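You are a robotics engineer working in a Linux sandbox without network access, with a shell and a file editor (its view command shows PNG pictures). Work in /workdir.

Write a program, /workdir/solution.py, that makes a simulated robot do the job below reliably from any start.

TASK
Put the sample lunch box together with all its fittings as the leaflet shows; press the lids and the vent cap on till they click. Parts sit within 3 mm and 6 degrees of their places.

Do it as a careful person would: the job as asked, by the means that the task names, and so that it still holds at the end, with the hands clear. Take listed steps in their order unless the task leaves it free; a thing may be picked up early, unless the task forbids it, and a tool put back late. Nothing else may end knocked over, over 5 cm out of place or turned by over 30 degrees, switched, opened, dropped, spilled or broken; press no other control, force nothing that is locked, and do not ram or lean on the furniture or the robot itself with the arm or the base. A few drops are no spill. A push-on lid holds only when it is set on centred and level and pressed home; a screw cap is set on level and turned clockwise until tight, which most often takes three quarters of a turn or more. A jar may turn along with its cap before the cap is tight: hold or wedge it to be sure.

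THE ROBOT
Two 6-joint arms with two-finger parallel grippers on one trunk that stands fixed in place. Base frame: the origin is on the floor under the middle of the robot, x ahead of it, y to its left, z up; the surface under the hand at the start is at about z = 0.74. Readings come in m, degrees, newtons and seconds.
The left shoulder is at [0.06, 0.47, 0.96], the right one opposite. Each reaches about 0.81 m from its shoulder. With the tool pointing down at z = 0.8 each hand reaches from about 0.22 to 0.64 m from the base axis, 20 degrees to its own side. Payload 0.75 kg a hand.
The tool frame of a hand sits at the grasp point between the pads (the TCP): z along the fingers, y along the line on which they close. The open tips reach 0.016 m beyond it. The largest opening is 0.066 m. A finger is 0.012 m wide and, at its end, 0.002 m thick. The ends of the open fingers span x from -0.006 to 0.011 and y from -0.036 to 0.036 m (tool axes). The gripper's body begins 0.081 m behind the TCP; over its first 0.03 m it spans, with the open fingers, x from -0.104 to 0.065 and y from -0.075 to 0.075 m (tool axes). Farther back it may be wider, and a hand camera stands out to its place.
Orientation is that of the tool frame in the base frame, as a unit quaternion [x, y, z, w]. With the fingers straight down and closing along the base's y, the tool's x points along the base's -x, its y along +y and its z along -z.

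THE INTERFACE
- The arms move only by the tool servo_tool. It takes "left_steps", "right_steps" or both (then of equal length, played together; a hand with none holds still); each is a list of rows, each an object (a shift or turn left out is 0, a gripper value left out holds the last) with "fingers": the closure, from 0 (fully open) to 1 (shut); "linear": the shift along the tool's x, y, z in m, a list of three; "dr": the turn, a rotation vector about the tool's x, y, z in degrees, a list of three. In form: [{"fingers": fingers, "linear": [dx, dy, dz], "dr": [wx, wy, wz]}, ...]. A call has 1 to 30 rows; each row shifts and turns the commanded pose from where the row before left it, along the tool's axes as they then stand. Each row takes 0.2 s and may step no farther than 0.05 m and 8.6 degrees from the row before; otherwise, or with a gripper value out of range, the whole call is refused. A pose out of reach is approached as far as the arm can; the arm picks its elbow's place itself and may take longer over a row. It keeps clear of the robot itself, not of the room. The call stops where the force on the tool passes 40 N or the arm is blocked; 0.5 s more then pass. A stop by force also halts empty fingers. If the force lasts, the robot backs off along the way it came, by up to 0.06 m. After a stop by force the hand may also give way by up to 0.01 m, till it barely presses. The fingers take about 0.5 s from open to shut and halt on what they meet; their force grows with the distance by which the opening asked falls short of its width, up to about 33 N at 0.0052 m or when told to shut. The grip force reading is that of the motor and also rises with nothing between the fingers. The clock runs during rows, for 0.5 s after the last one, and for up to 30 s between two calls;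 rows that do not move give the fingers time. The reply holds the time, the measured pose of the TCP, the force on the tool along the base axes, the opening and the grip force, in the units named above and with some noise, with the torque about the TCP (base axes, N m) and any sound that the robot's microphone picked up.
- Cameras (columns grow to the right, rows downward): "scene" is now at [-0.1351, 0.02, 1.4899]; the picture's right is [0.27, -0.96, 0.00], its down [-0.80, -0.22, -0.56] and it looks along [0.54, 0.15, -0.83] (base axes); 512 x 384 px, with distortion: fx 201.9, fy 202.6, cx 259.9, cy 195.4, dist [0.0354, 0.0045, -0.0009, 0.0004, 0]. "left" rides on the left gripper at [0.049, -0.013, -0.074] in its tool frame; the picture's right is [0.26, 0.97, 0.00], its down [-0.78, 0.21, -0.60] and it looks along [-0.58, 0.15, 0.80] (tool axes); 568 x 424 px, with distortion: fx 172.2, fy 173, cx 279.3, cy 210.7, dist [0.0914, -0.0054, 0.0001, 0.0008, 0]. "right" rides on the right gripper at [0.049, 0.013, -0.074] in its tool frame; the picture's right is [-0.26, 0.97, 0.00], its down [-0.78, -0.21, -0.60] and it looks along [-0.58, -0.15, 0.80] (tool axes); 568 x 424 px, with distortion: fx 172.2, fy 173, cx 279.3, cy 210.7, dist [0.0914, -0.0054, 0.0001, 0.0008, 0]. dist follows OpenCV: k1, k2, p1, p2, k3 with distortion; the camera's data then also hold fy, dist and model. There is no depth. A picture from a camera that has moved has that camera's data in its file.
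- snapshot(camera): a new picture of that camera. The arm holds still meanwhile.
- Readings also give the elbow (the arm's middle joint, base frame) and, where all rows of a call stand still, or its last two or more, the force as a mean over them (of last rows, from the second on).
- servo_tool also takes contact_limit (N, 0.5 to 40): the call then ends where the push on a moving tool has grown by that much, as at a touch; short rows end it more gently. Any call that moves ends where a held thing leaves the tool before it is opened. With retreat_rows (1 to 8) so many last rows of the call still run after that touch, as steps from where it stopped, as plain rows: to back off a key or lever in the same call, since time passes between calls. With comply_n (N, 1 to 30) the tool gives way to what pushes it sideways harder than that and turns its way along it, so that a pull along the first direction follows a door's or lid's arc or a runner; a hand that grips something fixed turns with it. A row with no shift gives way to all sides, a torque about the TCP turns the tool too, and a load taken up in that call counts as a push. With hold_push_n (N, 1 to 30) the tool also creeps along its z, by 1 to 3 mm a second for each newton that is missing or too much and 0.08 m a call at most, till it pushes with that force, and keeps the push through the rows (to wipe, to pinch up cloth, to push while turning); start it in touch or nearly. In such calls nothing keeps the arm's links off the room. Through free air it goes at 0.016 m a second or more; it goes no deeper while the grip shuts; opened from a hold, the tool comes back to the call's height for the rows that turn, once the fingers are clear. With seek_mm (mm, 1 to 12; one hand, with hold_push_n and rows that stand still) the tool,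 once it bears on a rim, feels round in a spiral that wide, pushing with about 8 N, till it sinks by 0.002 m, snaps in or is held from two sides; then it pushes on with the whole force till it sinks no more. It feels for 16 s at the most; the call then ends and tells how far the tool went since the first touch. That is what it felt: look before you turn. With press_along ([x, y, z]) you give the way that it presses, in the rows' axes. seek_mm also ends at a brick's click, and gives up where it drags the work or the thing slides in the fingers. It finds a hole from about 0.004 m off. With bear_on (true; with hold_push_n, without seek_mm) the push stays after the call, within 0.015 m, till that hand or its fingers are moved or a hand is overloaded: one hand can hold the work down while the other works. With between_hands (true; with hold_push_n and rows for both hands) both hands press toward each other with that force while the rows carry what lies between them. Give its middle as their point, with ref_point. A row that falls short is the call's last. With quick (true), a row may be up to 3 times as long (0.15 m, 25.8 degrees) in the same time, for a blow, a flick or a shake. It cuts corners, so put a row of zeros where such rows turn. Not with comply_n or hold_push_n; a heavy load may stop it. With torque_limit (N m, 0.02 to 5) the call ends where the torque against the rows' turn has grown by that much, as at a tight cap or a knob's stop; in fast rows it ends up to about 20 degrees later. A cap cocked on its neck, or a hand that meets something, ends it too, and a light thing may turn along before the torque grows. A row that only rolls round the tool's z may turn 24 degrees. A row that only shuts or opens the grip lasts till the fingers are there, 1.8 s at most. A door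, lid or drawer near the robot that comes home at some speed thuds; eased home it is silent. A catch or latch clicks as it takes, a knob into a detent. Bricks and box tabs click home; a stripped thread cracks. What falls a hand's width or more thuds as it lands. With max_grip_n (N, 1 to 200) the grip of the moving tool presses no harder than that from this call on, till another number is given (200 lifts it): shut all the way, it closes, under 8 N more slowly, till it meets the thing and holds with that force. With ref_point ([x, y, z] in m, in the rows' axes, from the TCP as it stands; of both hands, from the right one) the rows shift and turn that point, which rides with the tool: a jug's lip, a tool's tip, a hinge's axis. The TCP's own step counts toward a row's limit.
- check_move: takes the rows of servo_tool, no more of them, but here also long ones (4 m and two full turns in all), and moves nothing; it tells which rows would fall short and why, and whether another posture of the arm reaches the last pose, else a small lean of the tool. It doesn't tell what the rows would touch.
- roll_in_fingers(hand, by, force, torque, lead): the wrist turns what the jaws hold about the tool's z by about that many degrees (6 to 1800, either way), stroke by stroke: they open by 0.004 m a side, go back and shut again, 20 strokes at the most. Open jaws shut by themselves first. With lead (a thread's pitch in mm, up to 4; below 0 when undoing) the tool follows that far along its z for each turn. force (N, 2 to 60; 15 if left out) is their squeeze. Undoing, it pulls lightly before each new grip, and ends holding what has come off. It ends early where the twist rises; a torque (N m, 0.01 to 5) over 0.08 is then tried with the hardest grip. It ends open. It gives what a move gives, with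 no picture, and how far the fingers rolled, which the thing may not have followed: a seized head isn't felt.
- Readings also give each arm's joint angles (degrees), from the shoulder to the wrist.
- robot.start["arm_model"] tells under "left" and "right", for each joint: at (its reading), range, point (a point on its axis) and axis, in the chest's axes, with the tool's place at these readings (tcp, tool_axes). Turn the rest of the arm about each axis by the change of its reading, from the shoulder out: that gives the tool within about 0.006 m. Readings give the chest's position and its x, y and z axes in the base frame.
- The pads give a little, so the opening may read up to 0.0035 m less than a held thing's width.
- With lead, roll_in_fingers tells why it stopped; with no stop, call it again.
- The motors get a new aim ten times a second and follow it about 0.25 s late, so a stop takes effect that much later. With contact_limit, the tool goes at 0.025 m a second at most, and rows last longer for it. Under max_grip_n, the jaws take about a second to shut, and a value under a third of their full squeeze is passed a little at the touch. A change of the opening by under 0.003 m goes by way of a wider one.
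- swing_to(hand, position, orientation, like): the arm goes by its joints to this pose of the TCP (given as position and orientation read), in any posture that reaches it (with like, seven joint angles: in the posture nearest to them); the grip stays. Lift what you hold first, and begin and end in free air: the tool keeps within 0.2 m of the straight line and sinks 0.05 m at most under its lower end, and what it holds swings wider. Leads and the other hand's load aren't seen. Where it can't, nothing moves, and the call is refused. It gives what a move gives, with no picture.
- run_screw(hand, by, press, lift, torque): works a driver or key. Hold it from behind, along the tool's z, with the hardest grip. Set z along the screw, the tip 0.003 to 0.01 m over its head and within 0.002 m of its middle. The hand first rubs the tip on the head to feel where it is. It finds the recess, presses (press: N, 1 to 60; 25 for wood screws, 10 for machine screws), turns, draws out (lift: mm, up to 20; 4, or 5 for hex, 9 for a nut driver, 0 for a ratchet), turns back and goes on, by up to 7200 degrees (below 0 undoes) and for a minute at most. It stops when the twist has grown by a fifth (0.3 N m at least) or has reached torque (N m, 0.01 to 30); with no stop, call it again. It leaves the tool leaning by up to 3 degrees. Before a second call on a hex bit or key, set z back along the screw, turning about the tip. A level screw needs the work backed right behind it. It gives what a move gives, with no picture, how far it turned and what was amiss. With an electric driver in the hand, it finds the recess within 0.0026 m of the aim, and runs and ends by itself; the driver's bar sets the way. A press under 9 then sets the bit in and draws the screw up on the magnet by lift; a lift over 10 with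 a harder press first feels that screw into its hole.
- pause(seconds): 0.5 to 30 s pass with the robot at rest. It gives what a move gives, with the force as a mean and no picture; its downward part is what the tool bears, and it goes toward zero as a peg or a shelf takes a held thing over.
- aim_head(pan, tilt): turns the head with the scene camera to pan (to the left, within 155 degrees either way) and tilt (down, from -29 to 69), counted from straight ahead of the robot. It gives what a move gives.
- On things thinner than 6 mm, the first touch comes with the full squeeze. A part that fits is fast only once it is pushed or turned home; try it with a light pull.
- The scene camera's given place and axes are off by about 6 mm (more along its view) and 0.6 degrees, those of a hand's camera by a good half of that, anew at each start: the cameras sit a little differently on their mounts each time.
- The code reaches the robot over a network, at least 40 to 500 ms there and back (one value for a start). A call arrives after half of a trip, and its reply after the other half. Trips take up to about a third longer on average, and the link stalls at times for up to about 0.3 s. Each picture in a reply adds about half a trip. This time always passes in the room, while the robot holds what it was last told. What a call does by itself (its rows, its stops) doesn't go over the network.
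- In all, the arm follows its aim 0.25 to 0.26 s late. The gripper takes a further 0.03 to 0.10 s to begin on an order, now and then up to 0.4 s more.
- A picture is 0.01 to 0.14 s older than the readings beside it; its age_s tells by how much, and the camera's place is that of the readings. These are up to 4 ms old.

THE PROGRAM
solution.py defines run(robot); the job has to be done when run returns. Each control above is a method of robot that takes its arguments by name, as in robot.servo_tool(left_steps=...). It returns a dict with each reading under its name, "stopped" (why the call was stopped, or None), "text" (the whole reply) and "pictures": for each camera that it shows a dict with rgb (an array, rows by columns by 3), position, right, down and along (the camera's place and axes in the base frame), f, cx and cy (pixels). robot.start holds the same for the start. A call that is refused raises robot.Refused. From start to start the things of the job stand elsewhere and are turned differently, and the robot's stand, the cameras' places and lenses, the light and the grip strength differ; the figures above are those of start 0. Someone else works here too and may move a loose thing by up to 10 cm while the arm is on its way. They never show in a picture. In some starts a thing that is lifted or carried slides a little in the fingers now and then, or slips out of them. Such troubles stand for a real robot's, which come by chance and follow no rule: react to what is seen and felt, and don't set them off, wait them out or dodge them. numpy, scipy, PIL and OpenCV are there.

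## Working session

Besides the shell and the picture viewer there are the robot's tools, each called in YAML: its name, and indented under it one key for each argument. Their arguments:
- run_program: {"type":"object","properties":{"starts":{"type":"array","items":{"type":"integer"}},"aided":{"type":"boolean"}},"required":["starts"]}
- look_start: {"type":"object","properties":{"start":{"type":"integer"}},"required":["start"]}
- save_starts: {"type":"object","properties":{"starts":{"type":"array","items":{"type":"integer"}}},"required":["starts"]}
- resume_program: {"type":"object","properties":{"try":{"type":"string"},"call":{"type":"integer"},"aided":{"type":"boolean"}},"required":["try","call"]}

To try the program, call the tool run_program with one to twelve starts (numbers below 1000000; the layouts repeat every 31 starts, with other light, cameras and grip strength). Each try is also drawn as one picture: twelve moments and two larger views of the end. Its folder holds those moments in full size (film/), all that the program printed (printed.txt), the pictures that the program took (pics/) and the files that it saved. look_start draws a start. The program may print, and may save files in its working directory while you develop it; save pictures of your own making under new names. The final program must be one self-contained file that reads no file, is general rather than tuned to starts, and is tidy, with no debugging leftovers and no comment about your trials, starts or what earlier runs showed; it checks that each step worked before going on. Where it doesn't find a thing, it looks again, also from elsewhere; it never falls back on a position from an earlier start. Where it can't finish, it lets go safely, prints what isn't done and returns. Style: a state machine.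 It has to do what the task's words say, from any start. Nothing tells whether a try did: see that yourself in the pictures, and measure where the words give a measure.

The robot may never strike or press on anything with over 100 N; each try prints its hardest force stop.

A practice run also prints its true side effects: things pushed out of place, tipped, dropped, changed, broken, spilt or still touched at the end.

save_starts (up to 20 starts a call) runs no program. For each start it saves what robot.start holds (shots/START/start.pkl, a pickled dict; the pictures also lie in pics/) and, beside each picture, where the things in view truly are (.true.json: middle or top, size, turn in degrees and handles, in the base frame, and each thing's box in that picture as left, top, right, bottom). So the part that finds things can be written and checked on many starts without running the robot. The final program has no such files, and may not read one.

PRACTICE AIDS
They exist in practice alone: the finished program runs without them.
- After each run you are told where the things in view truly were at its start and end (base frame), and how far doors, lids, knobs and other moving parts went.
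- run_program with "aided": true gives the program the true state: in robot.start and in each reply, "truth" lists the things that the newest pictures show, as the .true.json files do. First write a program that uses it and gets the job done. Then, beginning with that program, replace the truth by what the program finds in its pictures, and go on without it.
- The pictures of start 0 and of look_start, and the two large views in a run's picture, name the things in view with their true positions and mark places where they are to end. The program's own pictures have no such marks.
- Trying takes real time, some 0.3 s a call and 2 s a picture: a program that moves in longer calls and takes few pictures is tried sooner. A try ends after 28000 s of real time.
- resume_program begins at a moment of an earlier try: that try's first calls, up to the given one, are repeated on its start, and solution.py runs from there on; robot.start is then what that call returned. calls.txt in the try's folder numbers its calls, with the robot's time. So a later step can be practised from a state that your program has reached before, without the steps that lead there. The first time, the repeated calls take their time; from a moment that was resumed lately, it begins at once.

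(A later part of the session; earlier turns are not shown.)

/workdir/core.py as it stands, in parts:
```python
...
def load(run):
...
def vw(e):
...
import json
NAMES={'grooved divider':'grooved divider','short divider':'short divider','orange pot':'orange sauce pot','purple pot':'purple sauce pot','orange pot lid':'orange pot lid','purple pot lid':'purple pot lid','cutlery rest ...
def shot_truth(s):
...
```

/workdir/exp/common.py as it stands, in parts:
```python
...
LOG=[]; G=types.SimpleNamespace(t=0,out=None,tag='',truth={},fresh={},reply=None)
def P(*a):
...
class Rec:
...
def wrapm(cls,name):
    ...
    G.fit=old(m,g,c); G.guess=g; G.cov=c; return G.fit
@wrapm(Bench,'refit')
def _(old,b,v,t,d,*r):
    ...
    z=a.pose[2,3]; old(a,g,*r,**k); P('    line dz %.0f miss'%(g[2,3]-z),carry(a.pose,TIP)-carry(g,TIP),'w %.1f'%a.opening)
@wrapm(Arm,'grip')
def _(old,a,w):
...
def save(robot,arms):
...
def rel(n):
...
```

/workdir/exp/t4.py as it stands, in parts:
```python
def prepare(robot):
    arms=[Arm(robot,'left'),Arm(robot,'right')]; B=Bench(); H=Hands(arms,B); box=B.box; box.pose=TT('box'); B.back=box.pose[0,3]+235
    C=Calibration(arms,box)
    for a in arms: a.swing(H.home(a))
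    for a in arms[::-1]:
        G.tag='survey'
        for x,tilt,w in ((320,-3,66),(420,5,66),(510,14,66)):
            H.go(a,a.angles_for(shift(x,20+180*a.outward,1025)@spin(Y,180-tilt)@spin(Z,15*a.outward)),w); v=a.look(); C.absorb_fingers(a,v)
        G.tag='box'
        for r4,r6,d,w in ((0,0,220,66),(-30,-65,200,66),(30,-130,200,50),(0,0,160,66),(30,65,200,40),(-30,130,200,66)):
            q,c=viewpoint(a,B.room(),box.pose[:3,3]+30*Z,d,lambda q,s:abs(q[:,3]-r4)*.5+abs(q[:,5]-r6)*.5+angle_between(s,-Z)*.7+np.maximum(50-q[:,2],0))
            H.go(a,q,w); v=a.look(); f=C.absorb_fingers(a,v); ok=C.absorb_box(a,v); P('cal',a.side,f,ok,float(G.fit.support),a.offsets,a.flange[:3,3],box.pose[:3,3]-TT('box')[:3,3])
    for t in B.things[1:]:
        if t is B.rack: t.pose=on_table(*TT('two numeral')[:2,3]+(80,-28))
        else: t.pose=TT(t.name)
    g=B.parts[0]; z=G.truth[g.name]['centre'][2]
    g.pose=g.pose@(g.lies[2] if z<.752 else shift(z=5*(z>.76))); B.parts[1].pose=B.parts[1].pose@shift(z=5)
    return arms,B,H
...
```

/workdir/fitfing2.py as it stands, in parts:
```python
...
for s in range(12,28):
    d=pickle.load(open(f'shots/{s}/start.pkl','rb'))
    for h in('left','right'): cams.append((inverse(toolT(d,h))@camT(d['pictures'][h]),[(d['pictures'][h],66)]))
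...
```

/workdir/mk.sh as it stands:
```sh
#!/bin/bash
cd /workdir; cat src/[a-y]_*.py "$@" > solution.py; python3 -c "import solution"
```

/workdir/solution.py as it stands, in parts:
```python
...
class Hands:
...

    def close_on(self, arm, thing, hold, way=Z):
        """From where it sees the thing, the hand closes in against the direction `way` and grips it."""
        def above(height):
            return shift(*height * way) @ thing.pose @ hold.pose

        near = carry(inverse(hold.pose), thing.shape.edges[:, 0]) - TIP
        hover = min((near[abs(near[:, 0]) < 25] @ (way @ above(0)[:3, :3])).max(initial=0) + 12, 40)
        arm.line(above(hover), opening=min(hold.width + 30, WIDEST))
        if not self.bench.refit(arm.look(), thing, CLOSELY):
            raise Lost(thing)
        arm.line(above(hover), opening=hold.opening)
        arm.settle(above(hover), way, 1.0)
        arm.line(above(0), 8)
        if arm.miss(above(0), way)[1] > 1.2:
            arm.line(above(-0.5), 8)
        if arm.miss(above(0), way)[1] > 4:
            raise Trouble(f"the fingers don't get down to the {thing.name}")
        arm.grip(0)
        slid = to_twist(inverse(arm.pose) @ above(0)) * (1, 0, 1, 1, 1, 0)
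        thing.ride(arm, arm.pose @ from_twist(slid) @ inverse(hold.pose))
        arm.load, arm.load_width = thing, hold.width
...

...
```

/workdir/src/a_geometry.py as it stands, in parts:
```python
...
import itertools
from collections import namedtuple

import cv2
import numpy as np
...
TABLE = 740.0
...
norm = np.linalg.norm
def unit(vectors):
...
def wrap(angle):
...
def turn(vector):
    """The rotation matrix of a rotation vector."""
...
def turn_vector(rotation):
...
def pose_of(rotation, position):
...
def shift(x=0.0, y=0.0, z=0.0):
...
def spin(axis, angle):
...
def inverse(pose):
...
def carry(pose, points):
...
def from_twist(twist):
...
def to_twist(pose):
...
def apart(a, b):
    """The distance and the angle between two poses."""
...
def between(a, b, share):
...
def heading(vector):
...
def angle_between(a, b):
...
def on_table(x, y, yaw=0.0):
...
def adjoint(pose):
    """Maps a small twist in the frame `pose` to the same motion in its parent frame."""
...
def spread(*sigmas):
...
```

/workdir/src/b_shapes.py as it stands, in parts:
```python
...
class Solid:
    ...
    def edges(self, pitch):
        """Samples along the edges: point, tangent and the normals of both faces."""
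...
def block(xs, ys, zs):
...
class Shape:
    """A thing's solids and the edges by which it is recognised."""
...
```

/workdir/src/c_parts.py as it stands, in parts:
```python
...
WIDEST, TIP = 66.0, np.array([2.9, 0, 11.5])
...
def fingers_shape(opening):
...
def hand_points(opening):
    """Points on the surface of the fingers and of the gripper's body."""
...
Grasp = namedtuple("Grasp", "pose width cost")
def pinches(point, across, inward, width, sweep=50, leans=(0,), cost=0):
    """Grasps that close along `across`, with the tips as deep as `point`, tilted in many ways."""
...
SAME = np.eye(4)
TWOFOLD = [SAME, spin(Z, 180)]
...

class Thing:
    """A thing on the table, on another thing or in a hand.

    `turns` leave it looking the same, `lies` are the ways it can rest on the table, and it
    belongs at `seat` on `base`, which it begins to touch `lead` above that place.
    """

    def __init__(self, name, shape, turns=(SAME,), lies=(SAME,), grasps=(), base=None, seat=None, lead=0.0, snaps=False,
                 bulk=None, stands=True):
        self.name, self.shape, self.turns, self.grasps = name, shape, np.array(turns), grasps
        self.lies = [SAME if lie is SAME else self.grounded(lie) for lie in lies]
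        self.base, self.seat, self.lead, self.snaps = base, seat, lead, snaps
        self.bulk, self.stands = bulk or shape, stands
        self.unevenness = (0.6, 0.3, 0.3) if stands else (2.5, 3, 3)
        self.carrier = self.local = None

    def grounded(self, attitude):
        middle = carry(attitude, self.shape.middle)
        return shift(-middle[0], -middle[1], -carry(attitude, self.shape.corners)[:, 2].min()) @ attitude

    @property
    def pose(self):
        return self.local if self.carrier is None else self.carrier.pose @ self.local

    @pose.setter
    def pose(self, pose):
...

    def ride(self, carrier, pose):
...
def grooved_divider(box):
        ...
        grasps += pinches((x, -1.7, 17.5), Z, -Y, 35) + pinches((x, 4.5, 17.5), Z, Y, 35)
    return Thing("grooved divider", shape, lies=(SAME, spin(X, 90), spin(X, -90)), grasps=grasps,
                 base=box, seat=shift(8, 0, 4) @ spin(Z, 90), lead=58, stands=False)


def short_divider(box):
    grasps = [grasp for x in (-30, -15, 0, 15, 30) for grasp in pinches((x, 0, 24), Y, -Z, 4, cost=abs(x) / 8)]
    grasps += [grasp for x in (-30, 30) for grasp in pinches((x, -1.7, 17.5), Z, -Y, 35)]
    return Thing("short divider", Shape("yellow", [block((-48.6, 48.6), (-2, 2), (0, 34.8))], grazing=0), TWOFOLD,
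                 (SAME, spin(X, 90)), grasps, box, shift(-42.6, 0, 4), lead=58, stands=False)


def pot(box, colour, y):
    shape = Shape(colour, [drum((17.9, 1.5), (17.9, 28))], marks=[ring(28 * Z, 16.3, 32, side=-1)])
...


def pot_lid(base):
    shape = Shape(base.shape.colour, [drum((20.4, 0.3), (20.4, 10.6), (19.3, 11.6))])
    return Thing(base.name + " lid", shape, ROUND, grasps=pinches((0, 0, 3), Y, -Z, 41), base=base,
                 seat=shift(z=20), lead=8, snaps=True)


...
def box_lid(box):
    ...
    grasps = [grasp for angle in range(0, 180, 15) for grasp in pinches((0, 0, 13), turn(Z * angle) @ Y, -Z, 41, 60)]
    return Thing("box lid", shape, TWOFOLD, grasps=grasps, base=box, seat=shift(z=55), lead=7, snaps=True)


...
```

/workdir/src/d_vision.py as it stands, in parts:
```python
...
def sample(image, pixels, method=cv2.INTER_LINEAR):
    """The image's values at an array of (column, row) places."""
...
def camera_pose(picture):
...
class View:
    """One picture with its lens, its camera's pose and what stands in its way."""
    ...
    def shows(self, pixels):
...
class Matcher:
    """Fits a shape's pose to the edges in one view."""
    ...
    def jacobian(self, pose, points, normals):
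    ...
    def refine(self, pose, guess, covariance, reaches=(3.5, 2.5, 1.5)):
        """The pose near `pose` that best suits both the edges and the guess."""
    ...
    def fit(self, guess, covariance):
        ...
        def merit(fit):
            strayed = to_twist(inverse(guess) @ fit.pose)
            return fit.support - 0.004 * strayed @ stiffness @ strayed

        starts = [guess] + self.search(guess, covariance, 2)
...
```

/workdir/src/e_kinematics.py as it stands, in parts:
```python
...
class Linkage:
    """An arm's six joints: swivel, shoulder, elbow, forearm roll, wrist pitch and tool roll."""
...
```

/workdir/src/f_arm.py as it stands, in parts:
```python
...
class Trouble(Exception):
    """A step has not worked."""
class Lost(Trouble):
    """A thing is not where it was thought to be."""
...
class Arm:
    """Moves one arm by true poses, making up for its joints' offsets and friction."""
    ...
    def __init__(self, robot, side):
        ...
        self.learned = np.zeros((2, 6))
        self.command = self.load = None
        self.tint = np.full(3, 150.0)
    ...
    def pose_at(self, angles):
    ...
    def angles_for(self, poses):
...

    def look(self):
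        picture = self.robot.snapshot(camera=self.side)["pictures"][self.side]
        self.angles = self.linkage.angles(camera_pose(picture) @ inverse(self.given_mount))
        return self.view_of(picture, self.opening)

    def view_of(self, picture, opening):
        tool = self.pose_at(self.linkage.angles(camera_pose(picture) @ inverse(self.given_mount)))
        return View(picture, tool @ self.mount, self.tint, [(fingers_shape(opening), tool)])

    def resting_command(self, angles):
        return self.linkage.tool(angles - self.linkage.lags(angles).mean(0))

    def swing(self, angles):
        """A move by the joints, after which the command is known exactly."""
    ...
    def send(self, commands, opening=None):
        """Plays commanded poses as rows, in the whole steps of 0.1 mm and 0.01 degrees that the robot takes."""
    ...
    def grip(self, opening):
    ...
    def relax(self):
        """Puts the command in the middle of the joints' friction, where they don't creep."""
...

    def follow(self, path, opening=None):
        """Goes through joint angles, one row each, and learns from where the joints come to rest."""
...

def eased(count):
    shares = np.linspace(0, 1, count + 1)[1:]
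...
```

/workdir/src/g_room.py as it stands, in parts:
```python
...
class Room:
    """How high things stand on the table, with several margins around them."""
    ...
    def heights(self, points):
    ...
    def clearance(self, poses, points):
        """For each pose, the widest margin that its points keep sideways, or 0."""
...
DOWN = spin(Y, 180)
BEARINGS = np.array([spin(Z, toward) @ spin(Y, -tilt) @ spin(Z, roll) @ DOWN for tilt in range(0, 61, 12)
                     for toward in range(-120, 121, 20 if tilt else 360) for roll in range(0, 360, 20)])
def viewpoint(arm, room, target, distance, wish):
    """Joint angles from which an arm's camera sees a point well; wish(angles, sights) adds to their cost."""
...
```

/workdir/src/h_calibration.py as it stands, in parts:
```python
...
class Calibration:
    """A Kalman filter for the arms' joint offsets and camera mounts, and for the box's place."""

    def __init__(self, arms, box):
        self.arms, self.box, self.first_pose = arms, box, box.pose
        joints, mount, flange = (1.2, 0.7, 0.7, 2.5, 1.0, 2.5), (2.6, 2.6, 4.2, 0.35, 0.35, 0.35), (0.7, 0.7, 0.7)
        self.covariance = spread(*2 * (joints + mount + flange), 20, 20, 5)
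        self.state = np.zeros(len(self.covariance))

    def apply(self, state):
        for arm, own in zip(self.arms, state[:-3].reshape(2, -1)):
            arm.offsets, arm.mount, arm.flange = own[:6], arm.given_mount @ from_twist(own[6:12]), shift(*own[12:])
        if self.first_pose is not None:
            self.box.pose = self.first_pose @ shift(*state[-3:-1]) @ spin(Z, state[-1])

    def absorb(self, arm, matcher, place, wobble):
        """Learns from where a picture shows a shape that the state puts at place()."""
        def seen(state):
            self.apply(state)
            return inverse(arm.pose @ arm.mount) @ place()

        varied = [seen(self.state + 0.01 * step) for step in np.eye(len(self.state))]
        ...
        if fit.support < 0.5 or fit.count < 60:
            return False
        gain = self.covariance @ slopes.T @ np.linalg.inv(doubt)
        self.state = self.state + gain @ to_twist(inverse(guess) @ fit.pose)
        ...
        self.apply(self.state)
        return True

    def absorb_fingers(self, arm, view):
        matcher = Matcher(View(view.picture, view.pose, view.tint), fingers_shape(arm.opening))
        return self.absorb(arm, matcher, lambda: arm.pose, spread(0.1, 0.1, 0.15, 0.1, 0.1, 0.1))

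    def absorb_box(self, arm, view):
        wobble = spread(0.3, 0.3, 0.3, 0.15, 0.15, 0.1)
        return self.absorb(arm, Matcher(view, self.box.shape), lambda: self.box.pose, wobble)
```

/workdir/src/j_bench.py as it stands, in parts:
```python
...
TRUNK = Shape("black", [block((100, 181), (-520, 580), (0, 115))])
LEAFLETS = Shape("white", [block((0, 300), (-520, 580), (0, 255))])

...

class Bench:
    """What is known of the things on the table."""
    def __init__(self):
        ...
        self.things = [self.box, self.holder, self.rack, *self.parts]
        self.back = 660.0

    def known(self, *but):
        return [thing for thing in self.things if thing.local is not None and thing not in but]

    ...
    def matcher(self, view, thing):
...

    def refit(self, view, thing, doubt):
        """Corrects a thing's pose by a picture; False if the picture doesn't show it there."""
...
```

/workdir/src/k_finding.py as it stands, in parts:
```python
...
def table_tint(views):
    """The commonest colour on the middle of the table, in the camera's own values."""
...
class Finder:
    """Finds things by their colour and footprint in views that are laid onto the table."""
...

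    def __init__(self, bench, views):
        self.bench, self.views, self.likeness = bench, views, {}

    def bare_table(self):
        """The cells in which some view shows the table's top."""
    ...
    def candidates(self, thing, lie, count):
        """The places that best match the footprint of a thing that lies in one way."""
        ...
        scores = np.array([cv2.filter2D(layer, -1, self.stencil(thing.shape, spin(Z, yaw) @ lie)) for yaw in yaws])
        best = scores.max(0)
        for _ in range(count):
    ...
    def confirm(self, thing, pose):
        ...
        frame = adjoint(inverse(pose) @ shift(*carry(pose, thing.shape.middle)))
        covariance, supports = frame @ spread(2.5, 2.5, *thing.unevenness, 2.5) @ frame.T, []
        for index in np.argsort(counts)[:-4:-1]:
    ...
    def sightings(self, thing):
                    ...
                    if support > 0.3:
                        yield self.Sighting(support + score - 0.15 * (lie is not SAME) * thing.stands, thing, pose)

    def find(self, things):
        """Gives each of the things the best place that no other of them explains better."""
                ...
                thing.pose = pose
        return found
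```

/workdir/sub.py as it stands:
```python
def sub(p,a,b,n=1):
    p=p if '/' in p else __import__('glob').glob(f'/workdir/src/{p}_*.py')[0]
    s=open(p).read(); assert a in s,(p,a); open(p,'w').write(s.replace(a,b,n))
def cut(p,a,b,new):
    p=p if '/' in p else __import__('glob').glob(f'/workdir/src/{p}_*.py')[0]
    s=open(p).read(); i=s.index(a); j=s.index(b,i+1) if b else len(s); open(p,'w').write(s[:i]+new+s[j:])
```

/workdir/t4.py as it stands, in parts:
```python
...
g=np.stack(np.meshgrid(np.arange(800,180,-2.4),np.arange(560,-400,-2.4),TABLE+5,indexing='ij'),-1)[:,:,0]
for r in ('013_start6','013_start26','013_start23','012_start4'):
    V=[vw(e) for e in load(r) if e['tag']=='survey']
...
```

View /workdir/v/a.png

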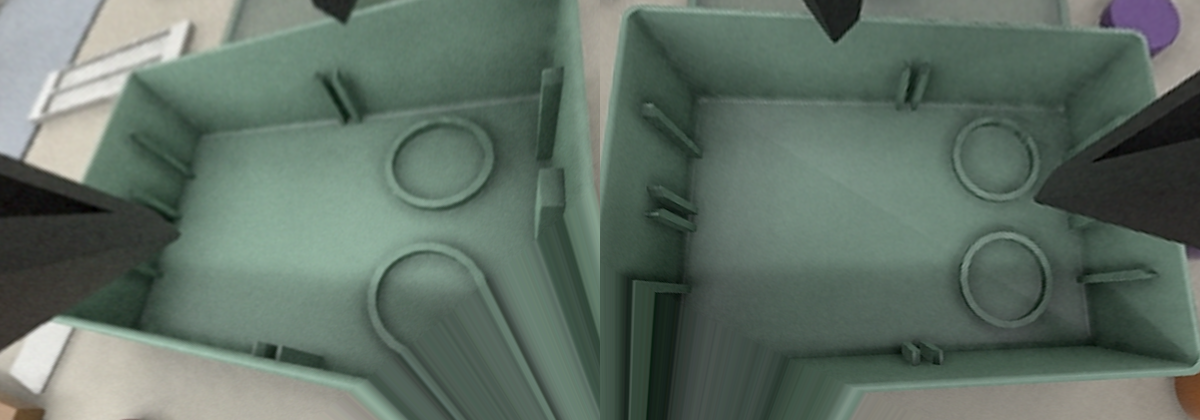

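```bash
cd /workdir && mkdir -p old && cp -r src old/src3 && mv src/base0.py old/ && python3 - <<'E'
from sub import *
# ---- parts
cut('c','class Thing:','    def grounded','''class Thing:
    """A thing on the table, on another thing or in a hand.

    `turns` leave it looking the same. It stands on the table or on one of the `levels` above it,
    or it has tipped over in one of the ways `tips`. It belongs at `seat` on `base`, which it begins
    to touch `lead` above that place; on its way there it passes the box's rim displaced by `entry`.
    """

    def __init__(self, name, shape, turns=(SAME,), levels=(), tips=(), grasps=(), touches=(), base=None, seat=None,
                 lead=0.0, entry=SAME, snaps=False, bulk=None, plate=False):
        self.name, self.shape, self.bulk, self.turns = name, shape, bulk or shape, np.array(turns)
        self.lies = [SAME] + [shift(z=level) for level in levels] + [self.grounded(tip) for tip in tips]
        self.grasps, self.touches, self.plate = grasps, touches, plate
        self.base, self.seat, self.lead, self.entry, self.snaps = base, seat, lead, entry, snaps
        self.carrier = self.local = None
        self.fitted = False

    def doubt(self, sideways, yaw):
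        """How far it may be from where it is thought to rest: shifts, then turns."""
        height, tilt = (0.6, 0.35) if self.pose[2, 2] > 0.999 and not self.plate else (2.5, 3)
        return sideways, sideways, height, tilt, tilt, yaw

''')
cut('c','    return Thing("grooved divider"','def short_divider','''    return Thing("grooved divider", shape, levels=(5,), tips=(spin(X, 90), spin(X, -90)), grasps=grasps,
                 touches=[(x, y, 17.5) for x in (-45, 45) for y in (-2, 2)], base=box, seat=shift(8, 0, 4) @ spin(Z, 90),
                 lead=35, entry=spin(Z, 17), plate=True)


''')
cut('c','    return Thing("short divider"','def pot(','''    shape = Shape("yellow", [block((-48.6, 48.6), (-2, 2), (0, 34.8))], grazing=0)
    return Thing("short divider", shape, TWOFOLD + [shift(z=34.8) @ spin(axis, 180) for axis in (X, Y)], levels=(5,),
                 tips=(spin(X, 90),), grasps=grasps, touches=[(x, y, 17.5) for x in (-35, 35) for y in (-2, 2)],
                 base=box, seat=shift(-42.6, 0, 4), lead=35, entry=shift(4), plate=True)


''')
sub('c','''grasps=pinches((0, 0, 3), Y, -Z, 41), base=base,
                 seat''','''grasps=pinches((0, 0, 3), Y, -Z, 41), touches=[(0, 0, 11.6)],
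                 base=base, seat''')
sub('c','''grasps=grasps, base=box, seat=shift(z=55), lead=7, snaps=True)''','''grasps=grasps, touches=[(x, y, 8.8) for x in (-85, 85) for y in (-15, 0, 15)],
                 base=box, seat=shift(z=55), lead=7, snaps=True)''')
# ---- arm
cut('f','    def look(self):','    def resting_command','''    def look(self):
        picture = self.robot.snapshot(camera=self.side)["pictures"][self.side]
        self.angles = self.angles_in(picture)
        return self.view_of(picture, self.opening)

    def angles_in(self, picture):
        return self.linkage.angles(camera_pose(picture) @ inverse(self.given_mount))

    def view_of(self, picture, opening):
        tool = self.pose_at(self.angles_in(picture))
        return View(picture, tool @ self.mount, self.tint, [(fingers_shape(opening), tool)])

''')
cut('f','    def follow(','def eased','''    def bend(self, angles, force):
        """How far the command must lie beyond the joints for the hand to bear down with a force."""
        return -force * np.degrees(self.linkage.jacobian(angles)[2]) / 1000 / self.STIFFNESS

    def follow(self, path, opening=None, force=0.0):
        """Goes through joint angles, one row each, and learns from where the joints come to rest."""
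        commands, before = [], self.angles
        for angles in np.clip(path, Linkage.LOW - 3, Linkage.HIGH + 3):
            lags = self.linkage.lags(angles) + self.learned
            rising = np.clip(0.5 + (angles - before) * len(path) / self.LEAST_STEPS, 0, 1)
            commands.append(angles - lags[0] * (1 - rising) - lags[1] * rising + self.bend(angles, force))
            before = angles
        self.send(map(self.linkage.tool, commands + commands[-1:]), opening)
        miss = np.clip(self.angles - before, -0.25, 0.25)
        self.learned = np.clip(self.learned + 0.2 * miss * np.array([rising == 0, rising == 1]), -0.6, 0.6)

    def line(self, *goals, pace=20.0, touching=False, **options):
        """Goes straight from pose to pose, by `pace` mm a row; a move that may touch teaches nothing."""
        path, learned = [], self.learned
        for start, goal in zip((self.pose, *goals), goals):
            distance, angle = apart(start, goal)
            path += [between(start, goal, share) for share in eased(int(max(distance, 5 * angle) / pace) + 2)]
        self.follow(self.angles_for(np.array(path)), **options)
        if touching:
            self.learned = learned

    def short_of(self, goal, way=Z):
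        """How far the fingertips lie from a pose, along a direction."""
        return (carry(self.pose, TIP) - carry(goal, TIP)) @ way

    def push(self, force):
        """Bears down on what the hand touches, for a moment."""
        start, bend = self.angles - self.linkage.lags(self.angles).mean(0), self.bend(self.angles, force)
        self.send(self.linkage.tool(start + share * bend) for share in (0.3, 0.55, 0.75, 0.9, 1, 1, 1))
        self.relax()


''')
# ---- calibration
sub('h','''        """Learns from where a picture shows a shape that the state puts at place()."""
        def seen(state):
            self.apply(state)
            return inverse(arm.pose @ arm.mount) @ place()
''','''        """Learns from where a picture shows a shape that the state puts at place(tool); gives the fit's support."""
        def seen(state):
            self.apply(state)
            tool = arm.pose_at(arm.angles_in(matcher.view.picture))
            return inverse(tool @ arm.mount) @ place(tool)
''')
sub('h','            return False\n','            return 0.0\n'); sub('h','        return True\n','        return fit.support\n')
sub('h','lambda: arm.pose,','lambda tool: tool,'); sub('h','lambda: self.box.pose','lambda tool: self.box.pose')
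sub('h','''    def __init__(self, arms, box):
        self.arms, self.box, self.first_pose = arms, box, box.pose''','''    def __init__(self, arms, box):
        self.arms, self.box, self.first_pose = arms, box, None''')
# ---- bench
cut('j','LEAFLETS =','class Bench','''LEAFLETS = Shape("white", [block((start, 300), (-520, 580), (0, top)) for start, top in ((0, 60), (45, 120), (90, 255))])


''')
sub('j','''        self.back = 660.0
''','''        self.grooved, self.lid = self.parts[0], self.parts[-2]
        self.back, self.bare = 720.0, None
''')
cut('j','    def refit(',None,'''    def fit(self, view, thing, doubt):
        guess = on_table(*thing.pose[:2, 3], heading(thing.pose[:3, 0])) if thing is self.box else thing.pose
        pivot = thing.carrier.pose @ shift(*TIP) if isinstance(thing.carrier, Arm) else shift(*thing.middle)
        frame = adjoint(inverse(guess) @ pivot)
        return self.matcher(view, thing).fit(guess, frame @ spread(*doubt) @ frame.T)

    def refit(self, view, thing, doubt):
        """Corrects a thing's pose by a picture; False if the picture doesn't show it there."""
        fit = self.fit(view, thing, doubt)
        if fit.support < 0.42 or fit.count < 12:
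            return False
        thing.pose = fit.pose
        return True

    def require(self, view, thing, doubt):
        if not self.refit(view, thing, doubt):
            raise Lost(thing)

    @property
    def landmark(self):
        """The thing by which the box's place is seen."""
        return self.lid if self.lid.fitted else self.box
''')
# ---- finder
sub('k','''    def __init__(self, bench, views):
        self.bench, self.views, self.likeness = bench, views, {}
''','''    def __init__(self, bench, views, centre=np.zeros(3), radius=np.inf):
        self.bench, self.views, self.likeness = bench, views, {}
        self.region = norm((self.GRID - centre)[..., :2], axis=-1) < radius
''')
sub('k','best = scores.max(0)','best = scores.max(0) * self.region')
sub('k','''spread(2.5, 2.5, *thing.unevenness, 2.5)''','''spread(2.5, 2.5, *unevenness, 2.5)''')
sub('k','''        covariance, supports =''','''        unevenness = (2.5, 3, 3) if thing.plate else (0.6, 0.3, 0.3)
        covariance, supports =''')
sub('k',"0.15 * (lie is not SAME) * thing.stands","0.15 * (lie[2, 2] < 1 and not thing.plate)")
cut('k','        return found',None,'''        return found


def rib_ripple(view, pose, heights):
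    """How much the shade changes across the ribs of a grooved divider, were it at this pose."""
    across, up = np.meshgrid(np.arange(-14, 14.1, 0.5), np.linspace(*heights, 8))
    pixels = view.pixels(carry(pose, np.stack([across, np.full_like(up, 4), up], -1)))
    if not view.shows(pixels).all() or unit(carry(inverse(pose), view.pose[:3, 3]))[1] < 0.25:
        return 0.0
    shade = np.log(sample(view.rgb, pixels).mean((0, 2)) + 0.05)
    return abs(gaussian_filter1d(shade, 1) - gaussian_filter1d(shade, 8, mode="nearest"))[6:-6].mean()


def read_ribs(divider, views):
    """Turns the grooved divider's pose so that its ribs are where the views show them, if they do."""
    poses = [divider.pose @ flip for flip in TWOFOLD + [shift(z=35) @ spin(axis, 180) for axis in (X, Y)]]
    top, middle, bottom = np.array([[max(rib_ripple(view, pose, zone) for view in views) for pose in poses]
                                    for zone in ((26, 31), (15, 21), (4, 9))])
    best = np.argmax(middle + top - bottom)
    if min(top[best], middle[best]) < 0.012:
        return False
    divider.pose = poses[best]
    return True
''')
E
cat > t.py <<'E'
from core import *
np.set_printoptions(precision=3)
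for r in ('013_start3','013_start6','013_start23','013_start26'):
    A=load(r); L=[e for e in A if e['tag']=='ribs']; S=[e for e in A if e['tag']=='survey' and e['h']=='left']; a=L[0]['arm']; a.tint=table_tint([a.view_of(e['pic'],66) for e in S])
    B=Bench(); tr=L[-1]['truth']['grooved divider']; c=1000*np.array(tr['centre']); V=[vw(e) for e in L]; g=B.grooved
    Finder(B,[vw(e) for e in S]).find([B.holder,B.parts[1]])
    f=Finder(B,V[3:],c,60).find([g]); print(r,tr['yaw'],[(round(s.merit,2),round(s.pose[2,1],1)) for s in f],g.middle-c)
    print(read_ribs(g,V[3:]),heading(g.pose[:3,0]),g.pose[2,:3])
    for v in V: print('  ',np.array([[rib_ripple(v,g.pose@t,z) for z in ((26, 31), (15, 21), (4, 9))] for t in TWOFOLD]).ravel())
E
python3 t.py
```

```text
013_start3 171.0 [(np.float64(1.41), np.float64(1.0)), (np.float64(1.37), np.float64(1.0)), (np.float64(0.85), np.float64(1.0)), (np.float64(0.85), np.float64(1.0)), (np.float64(1.33), np.float64(-1.0)), (np.float64(1.32), np.float64(-1.0))] [0.6   0.376 0.907]
True 171.41589546037088 [ 0.003  0.998 -0.069]
   [0.118 0.126 0.006 0.    0.    0.   ]
   [0.279 0.31  0.007 0.    0.    0.   ]
   [0.189 0.191 0.007 0.    0.    0.   ]
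   [0.212 0.207 0.006 0.    0.    0.   ]
   [0.199 0.193 0.012 0.    0.    0.   ]
013_start6 -83.0 [(np.float64(0.66), np.float64(0.1)), (np.float64(0.63), np.float64(-0.0)), (np.float64(0.59), np.float64(0.1)), (np.float64(0.58), np.float64(-0.1)), (np.float64(0.79), np.float64(1.0)), (np.float64(0.8), np.float64(1.0)), (np.float64(0.74), np.float64(-1.0)), (np.float64(0.72), np.float64(-1.0))] [ 2.428 -2.776  1.972]
True -84.36385090885727 [ 0.015  0.999 -0.047]
   [0.114 0.111 0.005 0.    0.    0.   ]
   [0.275 0.251 0.005 0.    0.    0.   ]
   [0.202 0.192 0.003 0.    0.    0.   ]
   [0.163 0.132 0.005 0.    0.    0.   ]
   [0.129 0.145 0.004 0.    0.    0.   ]
013_start23 114.0 [(np.float64(1.44), np.float64(0.0)), (np.float64(1.41), np.float64(-0.0)), (np.float64(0.87), np.float64(-0.0)), (np.float64(0.86), np.float64(0.0)), (np.float64(1.13), np.float64(0.0)), (np.float64(1.11), np.float64(0.0))] [-1.118 -1.305  1.481]
True 113.49211094984632 [0.001 0.024 1.   ]
   [0. 0. 0. 0. 0. 0.]
   [0. 0. 0. 0. 0. 0.]
   [0. 0. 0. 0. 0. 0.]
   [0.    0.    0.    0.008 0.015 0.009]
   [0.177 0.163 0.019 0.    0.    0.   ]
013_start26 72.0 [(np.float64(1.33), np.float64(0.0)), (np.float64(1.34), np.float64(-0.0)), (np.float64(0.93), np.float64(0.0)), (np.float64(0.95), np.float64(-0.0)), (np.float64(0.89), np.float64(0.0)), (np.float64(0.92), np.float64(-0.0))] [ 5.162 -2.931  0.768]
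True 71.75649071430662 [-0.001  0.038  0.999]
   [0. 0. 0. 0. 0. 0.]
   [0. 0. 0. 0. 0. 0.]
   [0. 0. 0. 0. 0. 0.]
   [0.    0.    0.    0.004 0.006 0.008]
   [0.136 0.13  0.011 0.    0.    0.   ]
```

```bash
cd /workdir && python3 - <<'E'
from sub import *
sub('k','< 0.012:','< 0.045:')
E
cat > src/i_planning.py <<'E'


# ---------------------------------------------------------------- planning

RISE = 70.0
CRAMP = np.array([np.inf, 25, 14, 0, 5, 0, 0, 0])
Hold = namedtuple("Hold", "pose width opening")
Route = namedtuple("Route", "cost way arm hold spot")
Way = Enum("Way", "DIRECT HAND_OVER RELAY DRAG")
NO_ROUTE = Route(np.inf, None, None, None, None)


def cheapest(routes):
    return min(routes, key=lambda route: route.cost, default=NO_ROUTE)


def strain(arm, tools, *others, slack=0.0):
    """How awkward tool poses are for an arm that must also get straight to the other poses."""
    first, cost = arm.angles_for(tools), 0
    for angles in (first, *map(arm.angles_for, others)):
        margin = arm.linkage.margin(angles)
        fine = (margin > -slack) & (abs(angles - first).max(-1) < 70)
        cost = cost + np.where(fine, np.maximum(20 - margin, 0) ** 2 / 60 + 3 * np.maximum(4 - margin, 0), np.inf)
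    return cost


class Reach:
    """What each grasp costs an arm that holds a thing at a pose, in the best of the thing's turns."""

    def __init__(self, arm, room, thing, pose, grasps=None, slack=0.0):
        self.grasps = grasps = grasps or thing.grasps
        tools = pose @ thing.turns[:, None] @ np.array([grasp.pose for grasp in grasps])
        costs = strain(arm, tools, shift(z=RISE) @ tools, slack=slack) + np.where(tools[..., 2, 2] < -0.45, 0, np.inf)
        widths, clearances = np.array([grasp.width for grasp in grasps]), np.zeros(costs.shape, int)
        for width in set(widths):
            chosen = np.isfinite(costs) & (widths == width)
            clearances[chosen] = room.clearance(shift(z=slack) @ tools[chosen], hand_points(width + 3 - slack))
        costs += CRAMP[clearances] + [grasp.cost / 2 for grasp in grasps]
        best = costs.argmin(0), np.arange(len(widths))
        self.costs, self.turns, self.clearances = costs[best], thing.turns[best[0]], clearances[best]

    def hold(self, index):
        grasp = self.grasps[index]
        return Hold(self.turns[index] @ grasp.pose, grasp.width, min(grasp.width + 3 + self.clearances[index], WIDEST))


class Planner:
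    """Finds the cheapest way to get a part from where it lies into its seat."""

    def __init__(self, arms, bench, thing):
        self.arms, self.bench, self.thing, self.room = arms, bench, thing, bench.room(thing)
        self.puts = {arm: self.reach(arm, thing.goal).costs for arm in arms}
        tips, knuckles = np.array([carry(grasp.pose, [TIP, -70 * Z])[:, 0] for grasp in thing.grasps]).T
        aside = np.minimum(abs(tips), knuckles * np.sign(tips) + 25)
        self.giving = np.where(thing.plate & (aside > 12), 60 + np.maximum(35 - aside, 0), np.inf)

    def reach(self, arm, pose):
        return Reach(arm, self.room, self.thing, pose)

    def best(self):
        route = self.onward(self.thing.pose)
        if route.cost > (130 if self.thing.plate else 65):
            route = cheapest([route, *self.relays(self.arms)])
        if route.cost > (200 if self.thing.plate else 80):
            route = cheapest([route, *self.drags()])
        return route

    def onward(self, pose):
        """The best route from a pose on which the part isn't laid down again."""
        routes = []
        for arm, other in (self.arms, self.arms[::-1]):
            pick = self.reach(arm, pose)
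            for way, costs in ((Way.DIRECT, pick.costs + self.puts[arm]),
                               (Way.HAND_OVER, pick.costs + self.giving + self.puts[other].min())):
                routes.append(Route(costs.min(), way, arm, pick.hold(costs.argmin()), None))
        return cheapest(routes)

    def elbow_room(self, poses):
        """How far the part would be, at each pose, from anything but bare table."""
        free = self.bench.bare & (self.room.heights(Finder.GRID)[..., 0] == 0)
        distances = Finder.CELL * cv2.distanceTransform(free.astype(np.uint8), cv2.DIST_L2, 3)
        points = np.array([carry(pose, self.thing.shape.edges[::4, 0]) for pose in poses])
        cells = np.clip((points - Finder.GRID[0, 0])[..., :2] // Finder.CELL, 0, np.array(free.shape) - 1).astype(int)
        return distances[cells[..., 0], cells[..., 1]].min(1)

    def spots(self, count=24):
        """Places on the table between the arms where the part can be laid as it is turned now."""
        thing = self.thing
        lie = thing.grounded(max(thing.attitudes(), key=lambda attitude: attitude[2, :3] @ thing.pose[2, :3]))
        places = np.array(list(itertools.product(range(250, 560, 15), range(-210, 300, 15),
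                                                 range(0, 360, 360 if len(thing.turns) > 4 else 30))))
        poses = np.array([on_table(*place) @ lie for place in places])
        room = self.elbow_room(poses)
        costs = np.where(room > 9, norm(places[:, :2] - (320, 0), axis=1) - 4 * np.minimum(room, 28), np.inf)
        for _ in range(count):
            if np.isfinite(costs.min()):
                yield poses[costs.argmin()]
                costs[norm(places - places[costs.argmin()], axis=1) < 40] = np.inf

    def relays(self, arms, grasps=None):
        """Routes by way of a spot on the table; given grasps are those by which the part is held already."""
        picks = {arm: np.zeros(1) if grasps else self.reach(arm, self.thing.pose) for arm in arms}
        picks = {arm: pick for arm, pick in picks.items() if grasps or np.isfinite(pick.costs.min())}
        for spot in self.spots() if picks else ():
            onward = self.onward(spot).cost
            for arm, pick in picks.items():
                costs = Reach(arm, self.room, self.thing, spot, grasps).costs + 30
                if grasps:
                    yield Route(costs[0] + min(onward, 500), Way.RELAY, arm, None, spot)
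                else:
                    costs += pick.costs + onward
                    yield Route(costs.min(), Way.RELAY, arm, pick.hold(costs.argmin()), spot)

    def drags(self):
        """Routes on which the shut fingertips first pull the part along the table."""
        thing, fist = self.thing, hand_points(0)
        inner = 0.9 * thing.shape.edges[::4, 0] + 0.1 * thing.shape.middle
        points = [point for point in carry(thing.pose, np.reshape(thing.touches, (-1, 3)))
                  if point[2] > carry(thing.pose, thing.touches)[:, 2].mean() - 1]
        for bearing, length in itertools.product(range(90, 271, 15), (45, 75, 110)):
            step = length * turn(Z * bearing) @ X
            spot = shift(*step) @ thing.pose
            swept = np.array([shift(*step * share + 2 * Z) @ thing.pose for share in np.linspace(0.2, 1, 5)])
            if self.room.clearance(swept, inner).min() == 0:
                continue
            onward = min(self.onward(spot).cost, 130 + min(self.reach(arm, spot).costs.min() for arm in self.arms))
            for arm, point in itertools.product(self.arms, points if np.isfinite(onward) else ()):
                lever = (point - thing.middle) * (1, 1, 0)
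                skew = angle_between(lever, step) if norm(lever) > 5 else 0
                tools = shift(*point) @ BEARINGS @ shift(*-TIP - 4.5 * Z)
                ends = shift(*step) @ tools
                costs = strain(arm, tools, shift(z=40) @ tools, ends, shift(z=40) @ ends) + 40 * (1 + tools[:, 2, 2])
                for index in np.argsort(costs)[:min(40, np.isfinite(costs).sum())]:
                    if self.room.clearance(np.linspace(tools[index], ends[index], 4), fist).min() >= 4:
                        hold = Hold(inverse(thing.pose) @ tools[index], 0, 0)
                        yield Route(35 + costs[index] / 2 + length / 20 + skew / 2 + onward, Way.DRAG, arm, hold, spot)
                        break


ATTITUDES = np.array([pose_of(rotation, 0) for rotation in Rotation.random(2500, 0).as_matrix()])
BACK_OFF = shift(z=-55)


def meeting(giver, taker, room, stations, costs):
    """A pose in the air for the giver's load, and the best of the taker's poses that are given in its frame."""
    held, hand = inverse(giver.load.local), hand_points(30)
    giving = cKDTree(carry(held, hand_points(giver.opening + 16)))
    gaps = np.array([giving.query(np.r_[carry(pose, hand), carry(pose @ BACK_OFF, hand)])[0].min() for pose in stations])
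    costs = costs + np.where(gaps > 14, np.maximum(45 - gaps, 0), np.inf)
    chosen = np.argsort(costs)[:min(40, np.isfinite(costs).sum())]
    places = np.concatenate([shift(*spot) @ ATTITUDES for spot in itertools.product((320, 380), (-50, 50), (900, 960))])

    def effort(arm, tools):
        outside = -tools[..., 1, 2] * arm.outward
        twisted = np.maximum(abs(arm.angles_for(tools)[..., 3]) - 45, 0)
        return strain(arm, tools, tools @ BACK_OFF) + twisted / 4 + np.where(outside > 0.2, 0, np.inf)

    giver_costs = effort(giver, places @ held)
    some = np.argsort(giver_costs)[:4000]
    places = places[some]
    totals = giver_costs[some, None] + effort(taker, places[:, None] @ stations[chosen]) + costs[chosen]
    for flat in np.argsort(totals, axis=None)[:min(500, np.isfinite(totals).sum())]:
        place, index = places[flat // len(chosen)], chosen[flat % len(chosen)]
        tools = [shift(z=-20) @ place @ pose @ back for pose in (held, stations[index]) for back in (SAME, BACK_OFF)]
        if room.clearance(tools, hand).min() == Room.MARGINS[-1]:
            return place, index
    raise Trouble(f"the hands can't meet at the {giver.load.name}")
E
cat > src/m_hands.py <<'E'


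# ---------------------------------------------------------------- handling

class Hands:
    """What the two arms do with things."""

    DETOURS = sorted(itertools.product((0, 12, 25), (0, 5, 10, 16, 24, 34)), key=sum)
    # How far a load may be from where it was gripped, along and about the tool's axes.
    GRIPPED, SLID, HANDED = (0.6, 0.25, 0.6, 0.6, 0.9, 0.4), (4, 0.3, 4, 2, 8, 1), (2, 0.25, 2.5, 0.6, 2.5, 0.4)

    def __init__(self, arms, bench):
        self.arms, self.bench = arms, bench

    def other(self, arm):
        return self.arms[arm is self.arms[0]]

    @staticmethod
    def home(arm):
        return arm.angles_for(shift(330, 470 * arm.outward, 1030) @ DOWN)

    @staticmethod
    def hull(arm, opening=None):
        """Points on a hand and on its load, in the tool frame."""
        points = hand_points(max(arm.opening, opening or 0))
        return points if arm.load is None else np.r_[points, carry(arm.load.local, arm.load.shape.edges[::3, 0])]

    def park(self, arm):
        if abs(arm.angles - self.home(arm)).max() > 10:
            self.travel(arm, self.home(arm))

    def go(self, arm, angles, opening=None):
        """Takes one arm somewhere, with the other out of its way."""
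        self.park(self.other(arm))
        self.travel(arm, angles, opening)

    def travel(self, arm, goal, opening=None):
        """Goes by the joints, in an arch that clears the things on the table and the other hand."""
        if not arm.anchored:
            arm.swing(np.clip(arm.angles, Linkage.LOW, Linkage.HIGH))
        room, hull, other, start = self.bench.room(), self.hull(arm, opening), self.other(arm), arm.angles
        neighbour = cKDTree(carry(other.pose, self.hull(other)))

        def path(shares, out, up):
            arch = np.sin(np.pi * shares)[:, None] * (out * arm.outward, -up, 0.6 * up, 0, 0.4 * up, 0)
            return np.clip(start + shares[:, None] * (goal - start) + arch, Linkage.LOW - 3, Linkage.HIGH + 3)

        shares = np.linspace(0, 1, int(abs(goal - start).max() / 3) + 12)[1:-1]
        for ends, detour in itertools.product((0, 0.15), self.DETOURS):
            poses = np.array([arm.pose_at(angles) for angles in path(shares, *detour)])
            middle = np.sin(np.pi * shares)
            sunk = np.array([shift(z=-22 * share) @ pose for share, pose in zip(middle, poses)])
            if room.clearance(sunk[abs(shares - 0.5) < 0.5 - ends], hull).min() > 0 and all(
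                    neighbour.query(carry(pose, hull[::3]), distance_upper_bound=40)[0].min() > 8 + 22 * share
                    for share, pose in zip(middle, poses)):
                speed = abs(np.diff(path(shares, *detour), axis=0)).max(0) * len(shares)
                arm.follow(path(eased(int(max(speed / (4.5, 4, 5, 7, 7, 7))) + 2), *detour), opening)
                arm.relax()
                return
        raise Trouble(f"the {arm.side} arm finds no free way")

    def view(self, target, distance, *sights):
        """A picture of a point, as nearly along one of the sights as a free hand can take it."""
        def wish(_, lines):
            return 2 * np.min([angle_between(lines, sight) for sight in sights], axis=0)

        room = self.bench.room()
        options = [(*viewpoint(arm, room, target, distance, wish), arm) for arm in self.arms if arm.load is None]
        angles, _, arm = min(options, key=lambda option: option[1] + 0.05 * norm(option[2].pose[:3, 3] - target))
        if angles is None:
            raise Trouble("no camera gets near enough")
        self.go(arm, angles, WIDEST)
        return arm.look()

    def rise(self, arm, height=RISE):
        """Goes straight up, as far of the height as the joints allow."""
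        goals = [shift(z=height * share) @ arm.pose for share in (1, 0.8, 0.6, 0.4)]
        arm.line(next((goal for goal in goals if np.isfinite(strain(arm, goal, slack=3))), goals[-1]), pace=14)

    def close_on(self, arm, thing, hold, way, doubt):
        """From where it sees the thing, the hand closes in against the direction `way` and grips it."""
        def above(height):
            return shift(*height * way) @ thing.pose @ hold.pose

        near = carry(inverse(hold.pose), thing.shape.edges[:, 0]) - TIP
        hover = min((near[abs(near[:, 0]) < 25] @ (way @ above(0)[:3, :3])).max(initial=0) + 16, 40)
        room = self.bench.room(thing)
        openings = [min(hold.width + extra, WIDEST) for extra in (30, 16)]
        arm.line(above(hover), opening=next(
            (wide for wide in openings if room.clearance([above(hover)], hand_points(wide))[0] > 1), hold.opening))
        self.bench.require(arm.look(), thing, doubt)
        arm.grip(hold.opening + 8 * isinstance(thing.carrier, Arm))
        arm.line(above(hover - 9), above(0), pace=8)
        if arm.short_of(above(0), way) > 1.2:
            arm.line(above(-0.5), touching=True)
        if arm.short_of(above(0), way) > 3.5:
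            raise Trouble(f"the fingers don't get down to the {thing.name}")
        arm.relax()
        arm.grip(0)
        slid = to_twist(inverse(arm.pose) @ above(0)) * (1, 0, 1, not thing.plate, 1, 0)
        thing.ride(arm, arm.pose @ from_twist(slid) @ inverse(hold.pose))
        arm.load, arm.hold = thing, hold._replace(pose=inverse(thing.local))
        self.feel_load(arm)

    def pick(self, arm, thing, hold):
        self.close_on(arm, thing, hold, Z, thing.doubt(1.5, 1.2))
        self.rise(arm)
        self.see_load(arm, arm.look())

    @staticmethod
    def holds(arm):
        return arm.load is not None and max(arm.hold.width - 5, 0.4) < arm.opening < arm.hold.width + 3

    def feel_load(self, arm):
        if not self.holds(arm):
            raise Lost(arm.load)

    def see_load(self, arm, view):
        """Looks how the load sits in the fingers; True if it has slid."""
        self.feel_load(arm)
        thing = arm.load
        thing.local = inverse(arm.hold.pose)
        loose, tight = (self.bench.fit(view, thing, doubt) for doubt in (self.SLID, self.GRIPPED))
        moved = norm(carry(loose.pose, thing.shape.corners) - carry(tight.pose, thing.shape.corners), axis=1).max()
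        if loose.support > max(tight.support + 0.12, 0.45) and moved > 1.5:
            thing.pose = loose.pose
            arm.hold = arm.hold._replace(pose=inverse(thing.local))
            return True
        if tight.support > 0.42:
            thing.pose = tight.pose
        return False

    def orient(self, arm, place):
        """Chooses which of its turns the load takes at a place, and how far the fingers can open there."""
        thing = arm.load
        grasp = Grasp(inverse(thing.local), arm.hold.width, 0)
        reaches = [Reach(arm, self.bench.room(thing), thing, place, [grasp], slack) for slack in (0, 3)]
        reach = reaches[np.isinf(reaches[0].costs[0]).item()]
        if np.isinf(reach.costs[0]):
            raise Trouble(f"the {thing.name} can't be set down as it is held")
        arm.hold = reach.hold(0)._replace(pose=reach.turns[0] @ arm.hold.pose)
        thing.local = thing.local @ inverse(reach.turns[0])

    def let_go(self, arm, carrier=None):
        arm.load.ride(carrier, arm.load.pose)
        arm.load = None
        arm.relax()
        arm.grip(arm.hold.opening)

    def lay_down(self, arm, spot):
        self.orient(arm, spot)
        thing = arm.load
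        self.go(arm, arm.angles_for(shift(z=RISE) @ spot @ inverse(thing.local)))
        self.see_load(arm, arm.look())
        arm.line(*(shift(z=height) @ spot @ inverse(thing.local) for height in (10, -1.5)), pace=10, touching=True)
        self.let_go(arm)
        thing.pose = spot
        self.rise(arm)

    def drag(self, arm, thing, hold, spot):
        """Pulls a thing along the table under the shut fingertips."""
        start, end = thing.pose @ hold.pose, shift(*(spot - thing.pose)[:2, 3]) @ thing.pose @ hold.pose
        arm.line(shift(z=12) @ start, opening=0)
        arm.line(start, pace=5, touching=True, force=5)
        arm.line(shift(z=arm.short_of(start)) @ end, pace=5, touching=True, force=5)
        thing.pose = spot
        self.rise(arm, 45)

    def meet(self, giver, stations, costs):
        """Brings the other hand near the best of some poses that are given in the load's frame."""
        taker, thing = self.other(giver), giver.load
        place, index = meeting(giver, taker, self.bench.room(), stations, costs)
        self.go(giver, giver.angles_for(place @ inverse(thing.local)))
        self.see_load(giver, giver.look())
        self.travel(taker, taker.angles_for(place @ stations[index] @ BACK_OFF), 50)
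        return index

    def show_ribs(self, giver):
        """A picture of the grooved divider's far side, taken by the other hand."""
        taker, thing = self.other(giver), giver.load
        stations = np.array([shift(0, 4, 17.5) @ spin(Z, side) @ spin(X, 90) @ spin(Z, roll) @ shift(z=-125)
                             @ spin(X, -22) @ inverse(taker.mount) for side in (-30, -15, 15, 30) for roll in range(0, 360, 36)])
        self.meet(giver, stations, np.zeros(len(stations)))
        view = taker.look()
        if not self.bench.refit(view, thing, (5, 5, 5, 2, 2, 2)):
            raise Trouble(f"the {taker.side} hand doesn't see the {thing.name}")
        return view

    def hand_over(self, giver):
        """Passes the load to the other hand, in a grasp by which it can be fitted."""
        taker, thing = self.other(giver), giver.load
        puts = [Reach(taker, self.bench.room(), thing, thing.goal)]
        holds = [(puts[0].hold(index), cost) for index, cost in enumerate(puts[0].costs) if np.isfinite(cost)]
        holds = [(hold._replace(pose=turned @ hold.pose), cost) for hold, cost in holds for turned in thing.turns]
        hold = holds[self.meet(giver, np.array([hold.pose for hold, _ in holds]), np.array([cost for _, cost in holds]))][0]
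        if not self.bench.refit(taker.look(), thing, (5, 5, 5, 2, 2, 2)):
            raise Trouble(f"the {taker.side} hand doesn't see the {thing.name}")
        self.close_on(taker, thing, hold._replace(opening=hold.width + 10), -taker.pose[:3, 2], (2, 2, 2, 1, 1, 1))
        giver.load = None
        giver.grip(giver.hold.width + 16)
        giver.line(giver.pose @ BACK_OFF, pace=12)
        self.park(giver)
        if self.bench.refit(taker.look(), thing, self.HANDED):
            taker.hold = taker.hold._replace(pose=inverse(thing.local))
        return taker

    def over_seat(self, arm, height, offset=SAME):
        return shift(z=height) @ arm.load.goal @ offset @ inverse(arm.load.local)

    def bring(self, arm):
        """Takes the load to just above where it begins to touch its seat."""
        thing, bench = arm.load, self.bench
        self.orient(arm, thing.goal)
        self.go(arm, arm.angles_for(self.over_seat(arm, RISE)))
        self.aim(arm, (6, 6, 0.7, 0.4, 0.4, 4))
        arm.line(*(self.over_seat(arm, height, thing.entry) for height in (RISE - 5, thing.lead + 11)), pace=14)

    def aim(self, arm, doubt):
        """Looks at the load and at the box, which only its lid hides."""
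        view = arm.look()
        if self.see_load(arm, view):
            self.orient(arm, arm.load.goal)
        if arm.load is not self.bench.lid:
            self.bench.require(view, self.bench.landmark, doubt)

    def lower(self, arm, offset):
        """Sets the load into its seat; False if it is held up on the way."""
        lead = arm.load.lead
        arm.line(self.over_seat(arm, lead + 10), pace=14)
        self.aim(arm, (2.5, 2.5, 0.6, 0.3, 0.3, 1.5))
        arm.line(self.over_seat(arm, lead + 2, offset), pace=5)
        for height in [*np.arange(lead - 7, 4, -14), -1.5]:
            arm.line(self.over_seat(arm, height, offset), pace=5, touching=True)
            self.feel_load(arm)
            if arm.short_of(self.over_seat(arm, max(height, 0))) > (4.8 if arm.load.snaps else 3.2):
                return False
        return True
E
cat > src/n_job.py <<'E'


# ---------------------------------------------------------------- the state machine

State = Enum("State", "CALIBRATE CHOOSE SEARCH INSPECT PLAN APPROACH DRAG PICK HAND_OVER LAY_DOWN BRING LOWER PRESS "
                      "RELEASE CHECK RECOVER FINISH END")


class Job:
    """Each state is a method of the same name, which does one step and gives the next state."""

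    SURVEY = ((320, -3), (420, 5), (510, 14))
    CALIBRATION = ((0, 0, 220, 66), (-30, -65, 200, 66), (30, -130, 200, 50), (0, 0, 160, 66), (30, 65, 200, 40),
                   (-30, 130, 200, 66))
    FEELING = [(0, 0), (0, 0), (0, 1), (1, 0), (0, -1), (-1, 0), (1.4, 1.4), (-1.4, -1.4), (1.4, -1.4), (-1.4, 1.4)]
    PATIENCE = 10

    def __init__(self, robot):
        self.robot = robot
        self.arms = [Arm(robot, "left"), Arm(robot, "right")]
        self.bench = Bench()
        self.hands = Hands(self.arms, self.bench)
        self.calibrated = self.ribs_known = False
        self.part = self.route = self.arm = self.trouble = self.missing = None
        self.setbacks = self.tries = 0

    def run(self):
        state = State.CALIBRATE
        while state is not State.END:
            try:
                state = getattr(self, state.name.lower())()
            except (Trouble, self.robot.Refused) as trouble:
                self.trouble, self.setbacks = trouble, self.setbacks + 1
                state = State.RECOVER if self.setbacks < self.PATIENCE + 4 else State.FINISH

    def survey(self, aside=0.0):
        """Pictures of the whole table, each with the arm that took it."""
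        shots = []
        for arm, (x, tilt) in itertools.product(self.arms[::-1], self.SURVEY):
            pose = shift(x, 20 + (180 + aside) * arm.outward, 1025) @ spin(Y, 180 - tilt) @ spin(Z, 15 * arm.outward)
            self.hands.go(arm, arm.angles_for(pose), WIDEST)
            shots.append((arm, arm.look().picture))
        return shots

    def calibrate(self):
        """Finds the box, calibrates both arms on it and on their fingers, and finds everything else."""
        bench, box = self.bench, self.bench.box
        for arm in self.arms:
            arm.swing(self.hands.home(arm))
        shots = self.survey(-30 * (self.setbacks % 3))
        for arm in self.arms:
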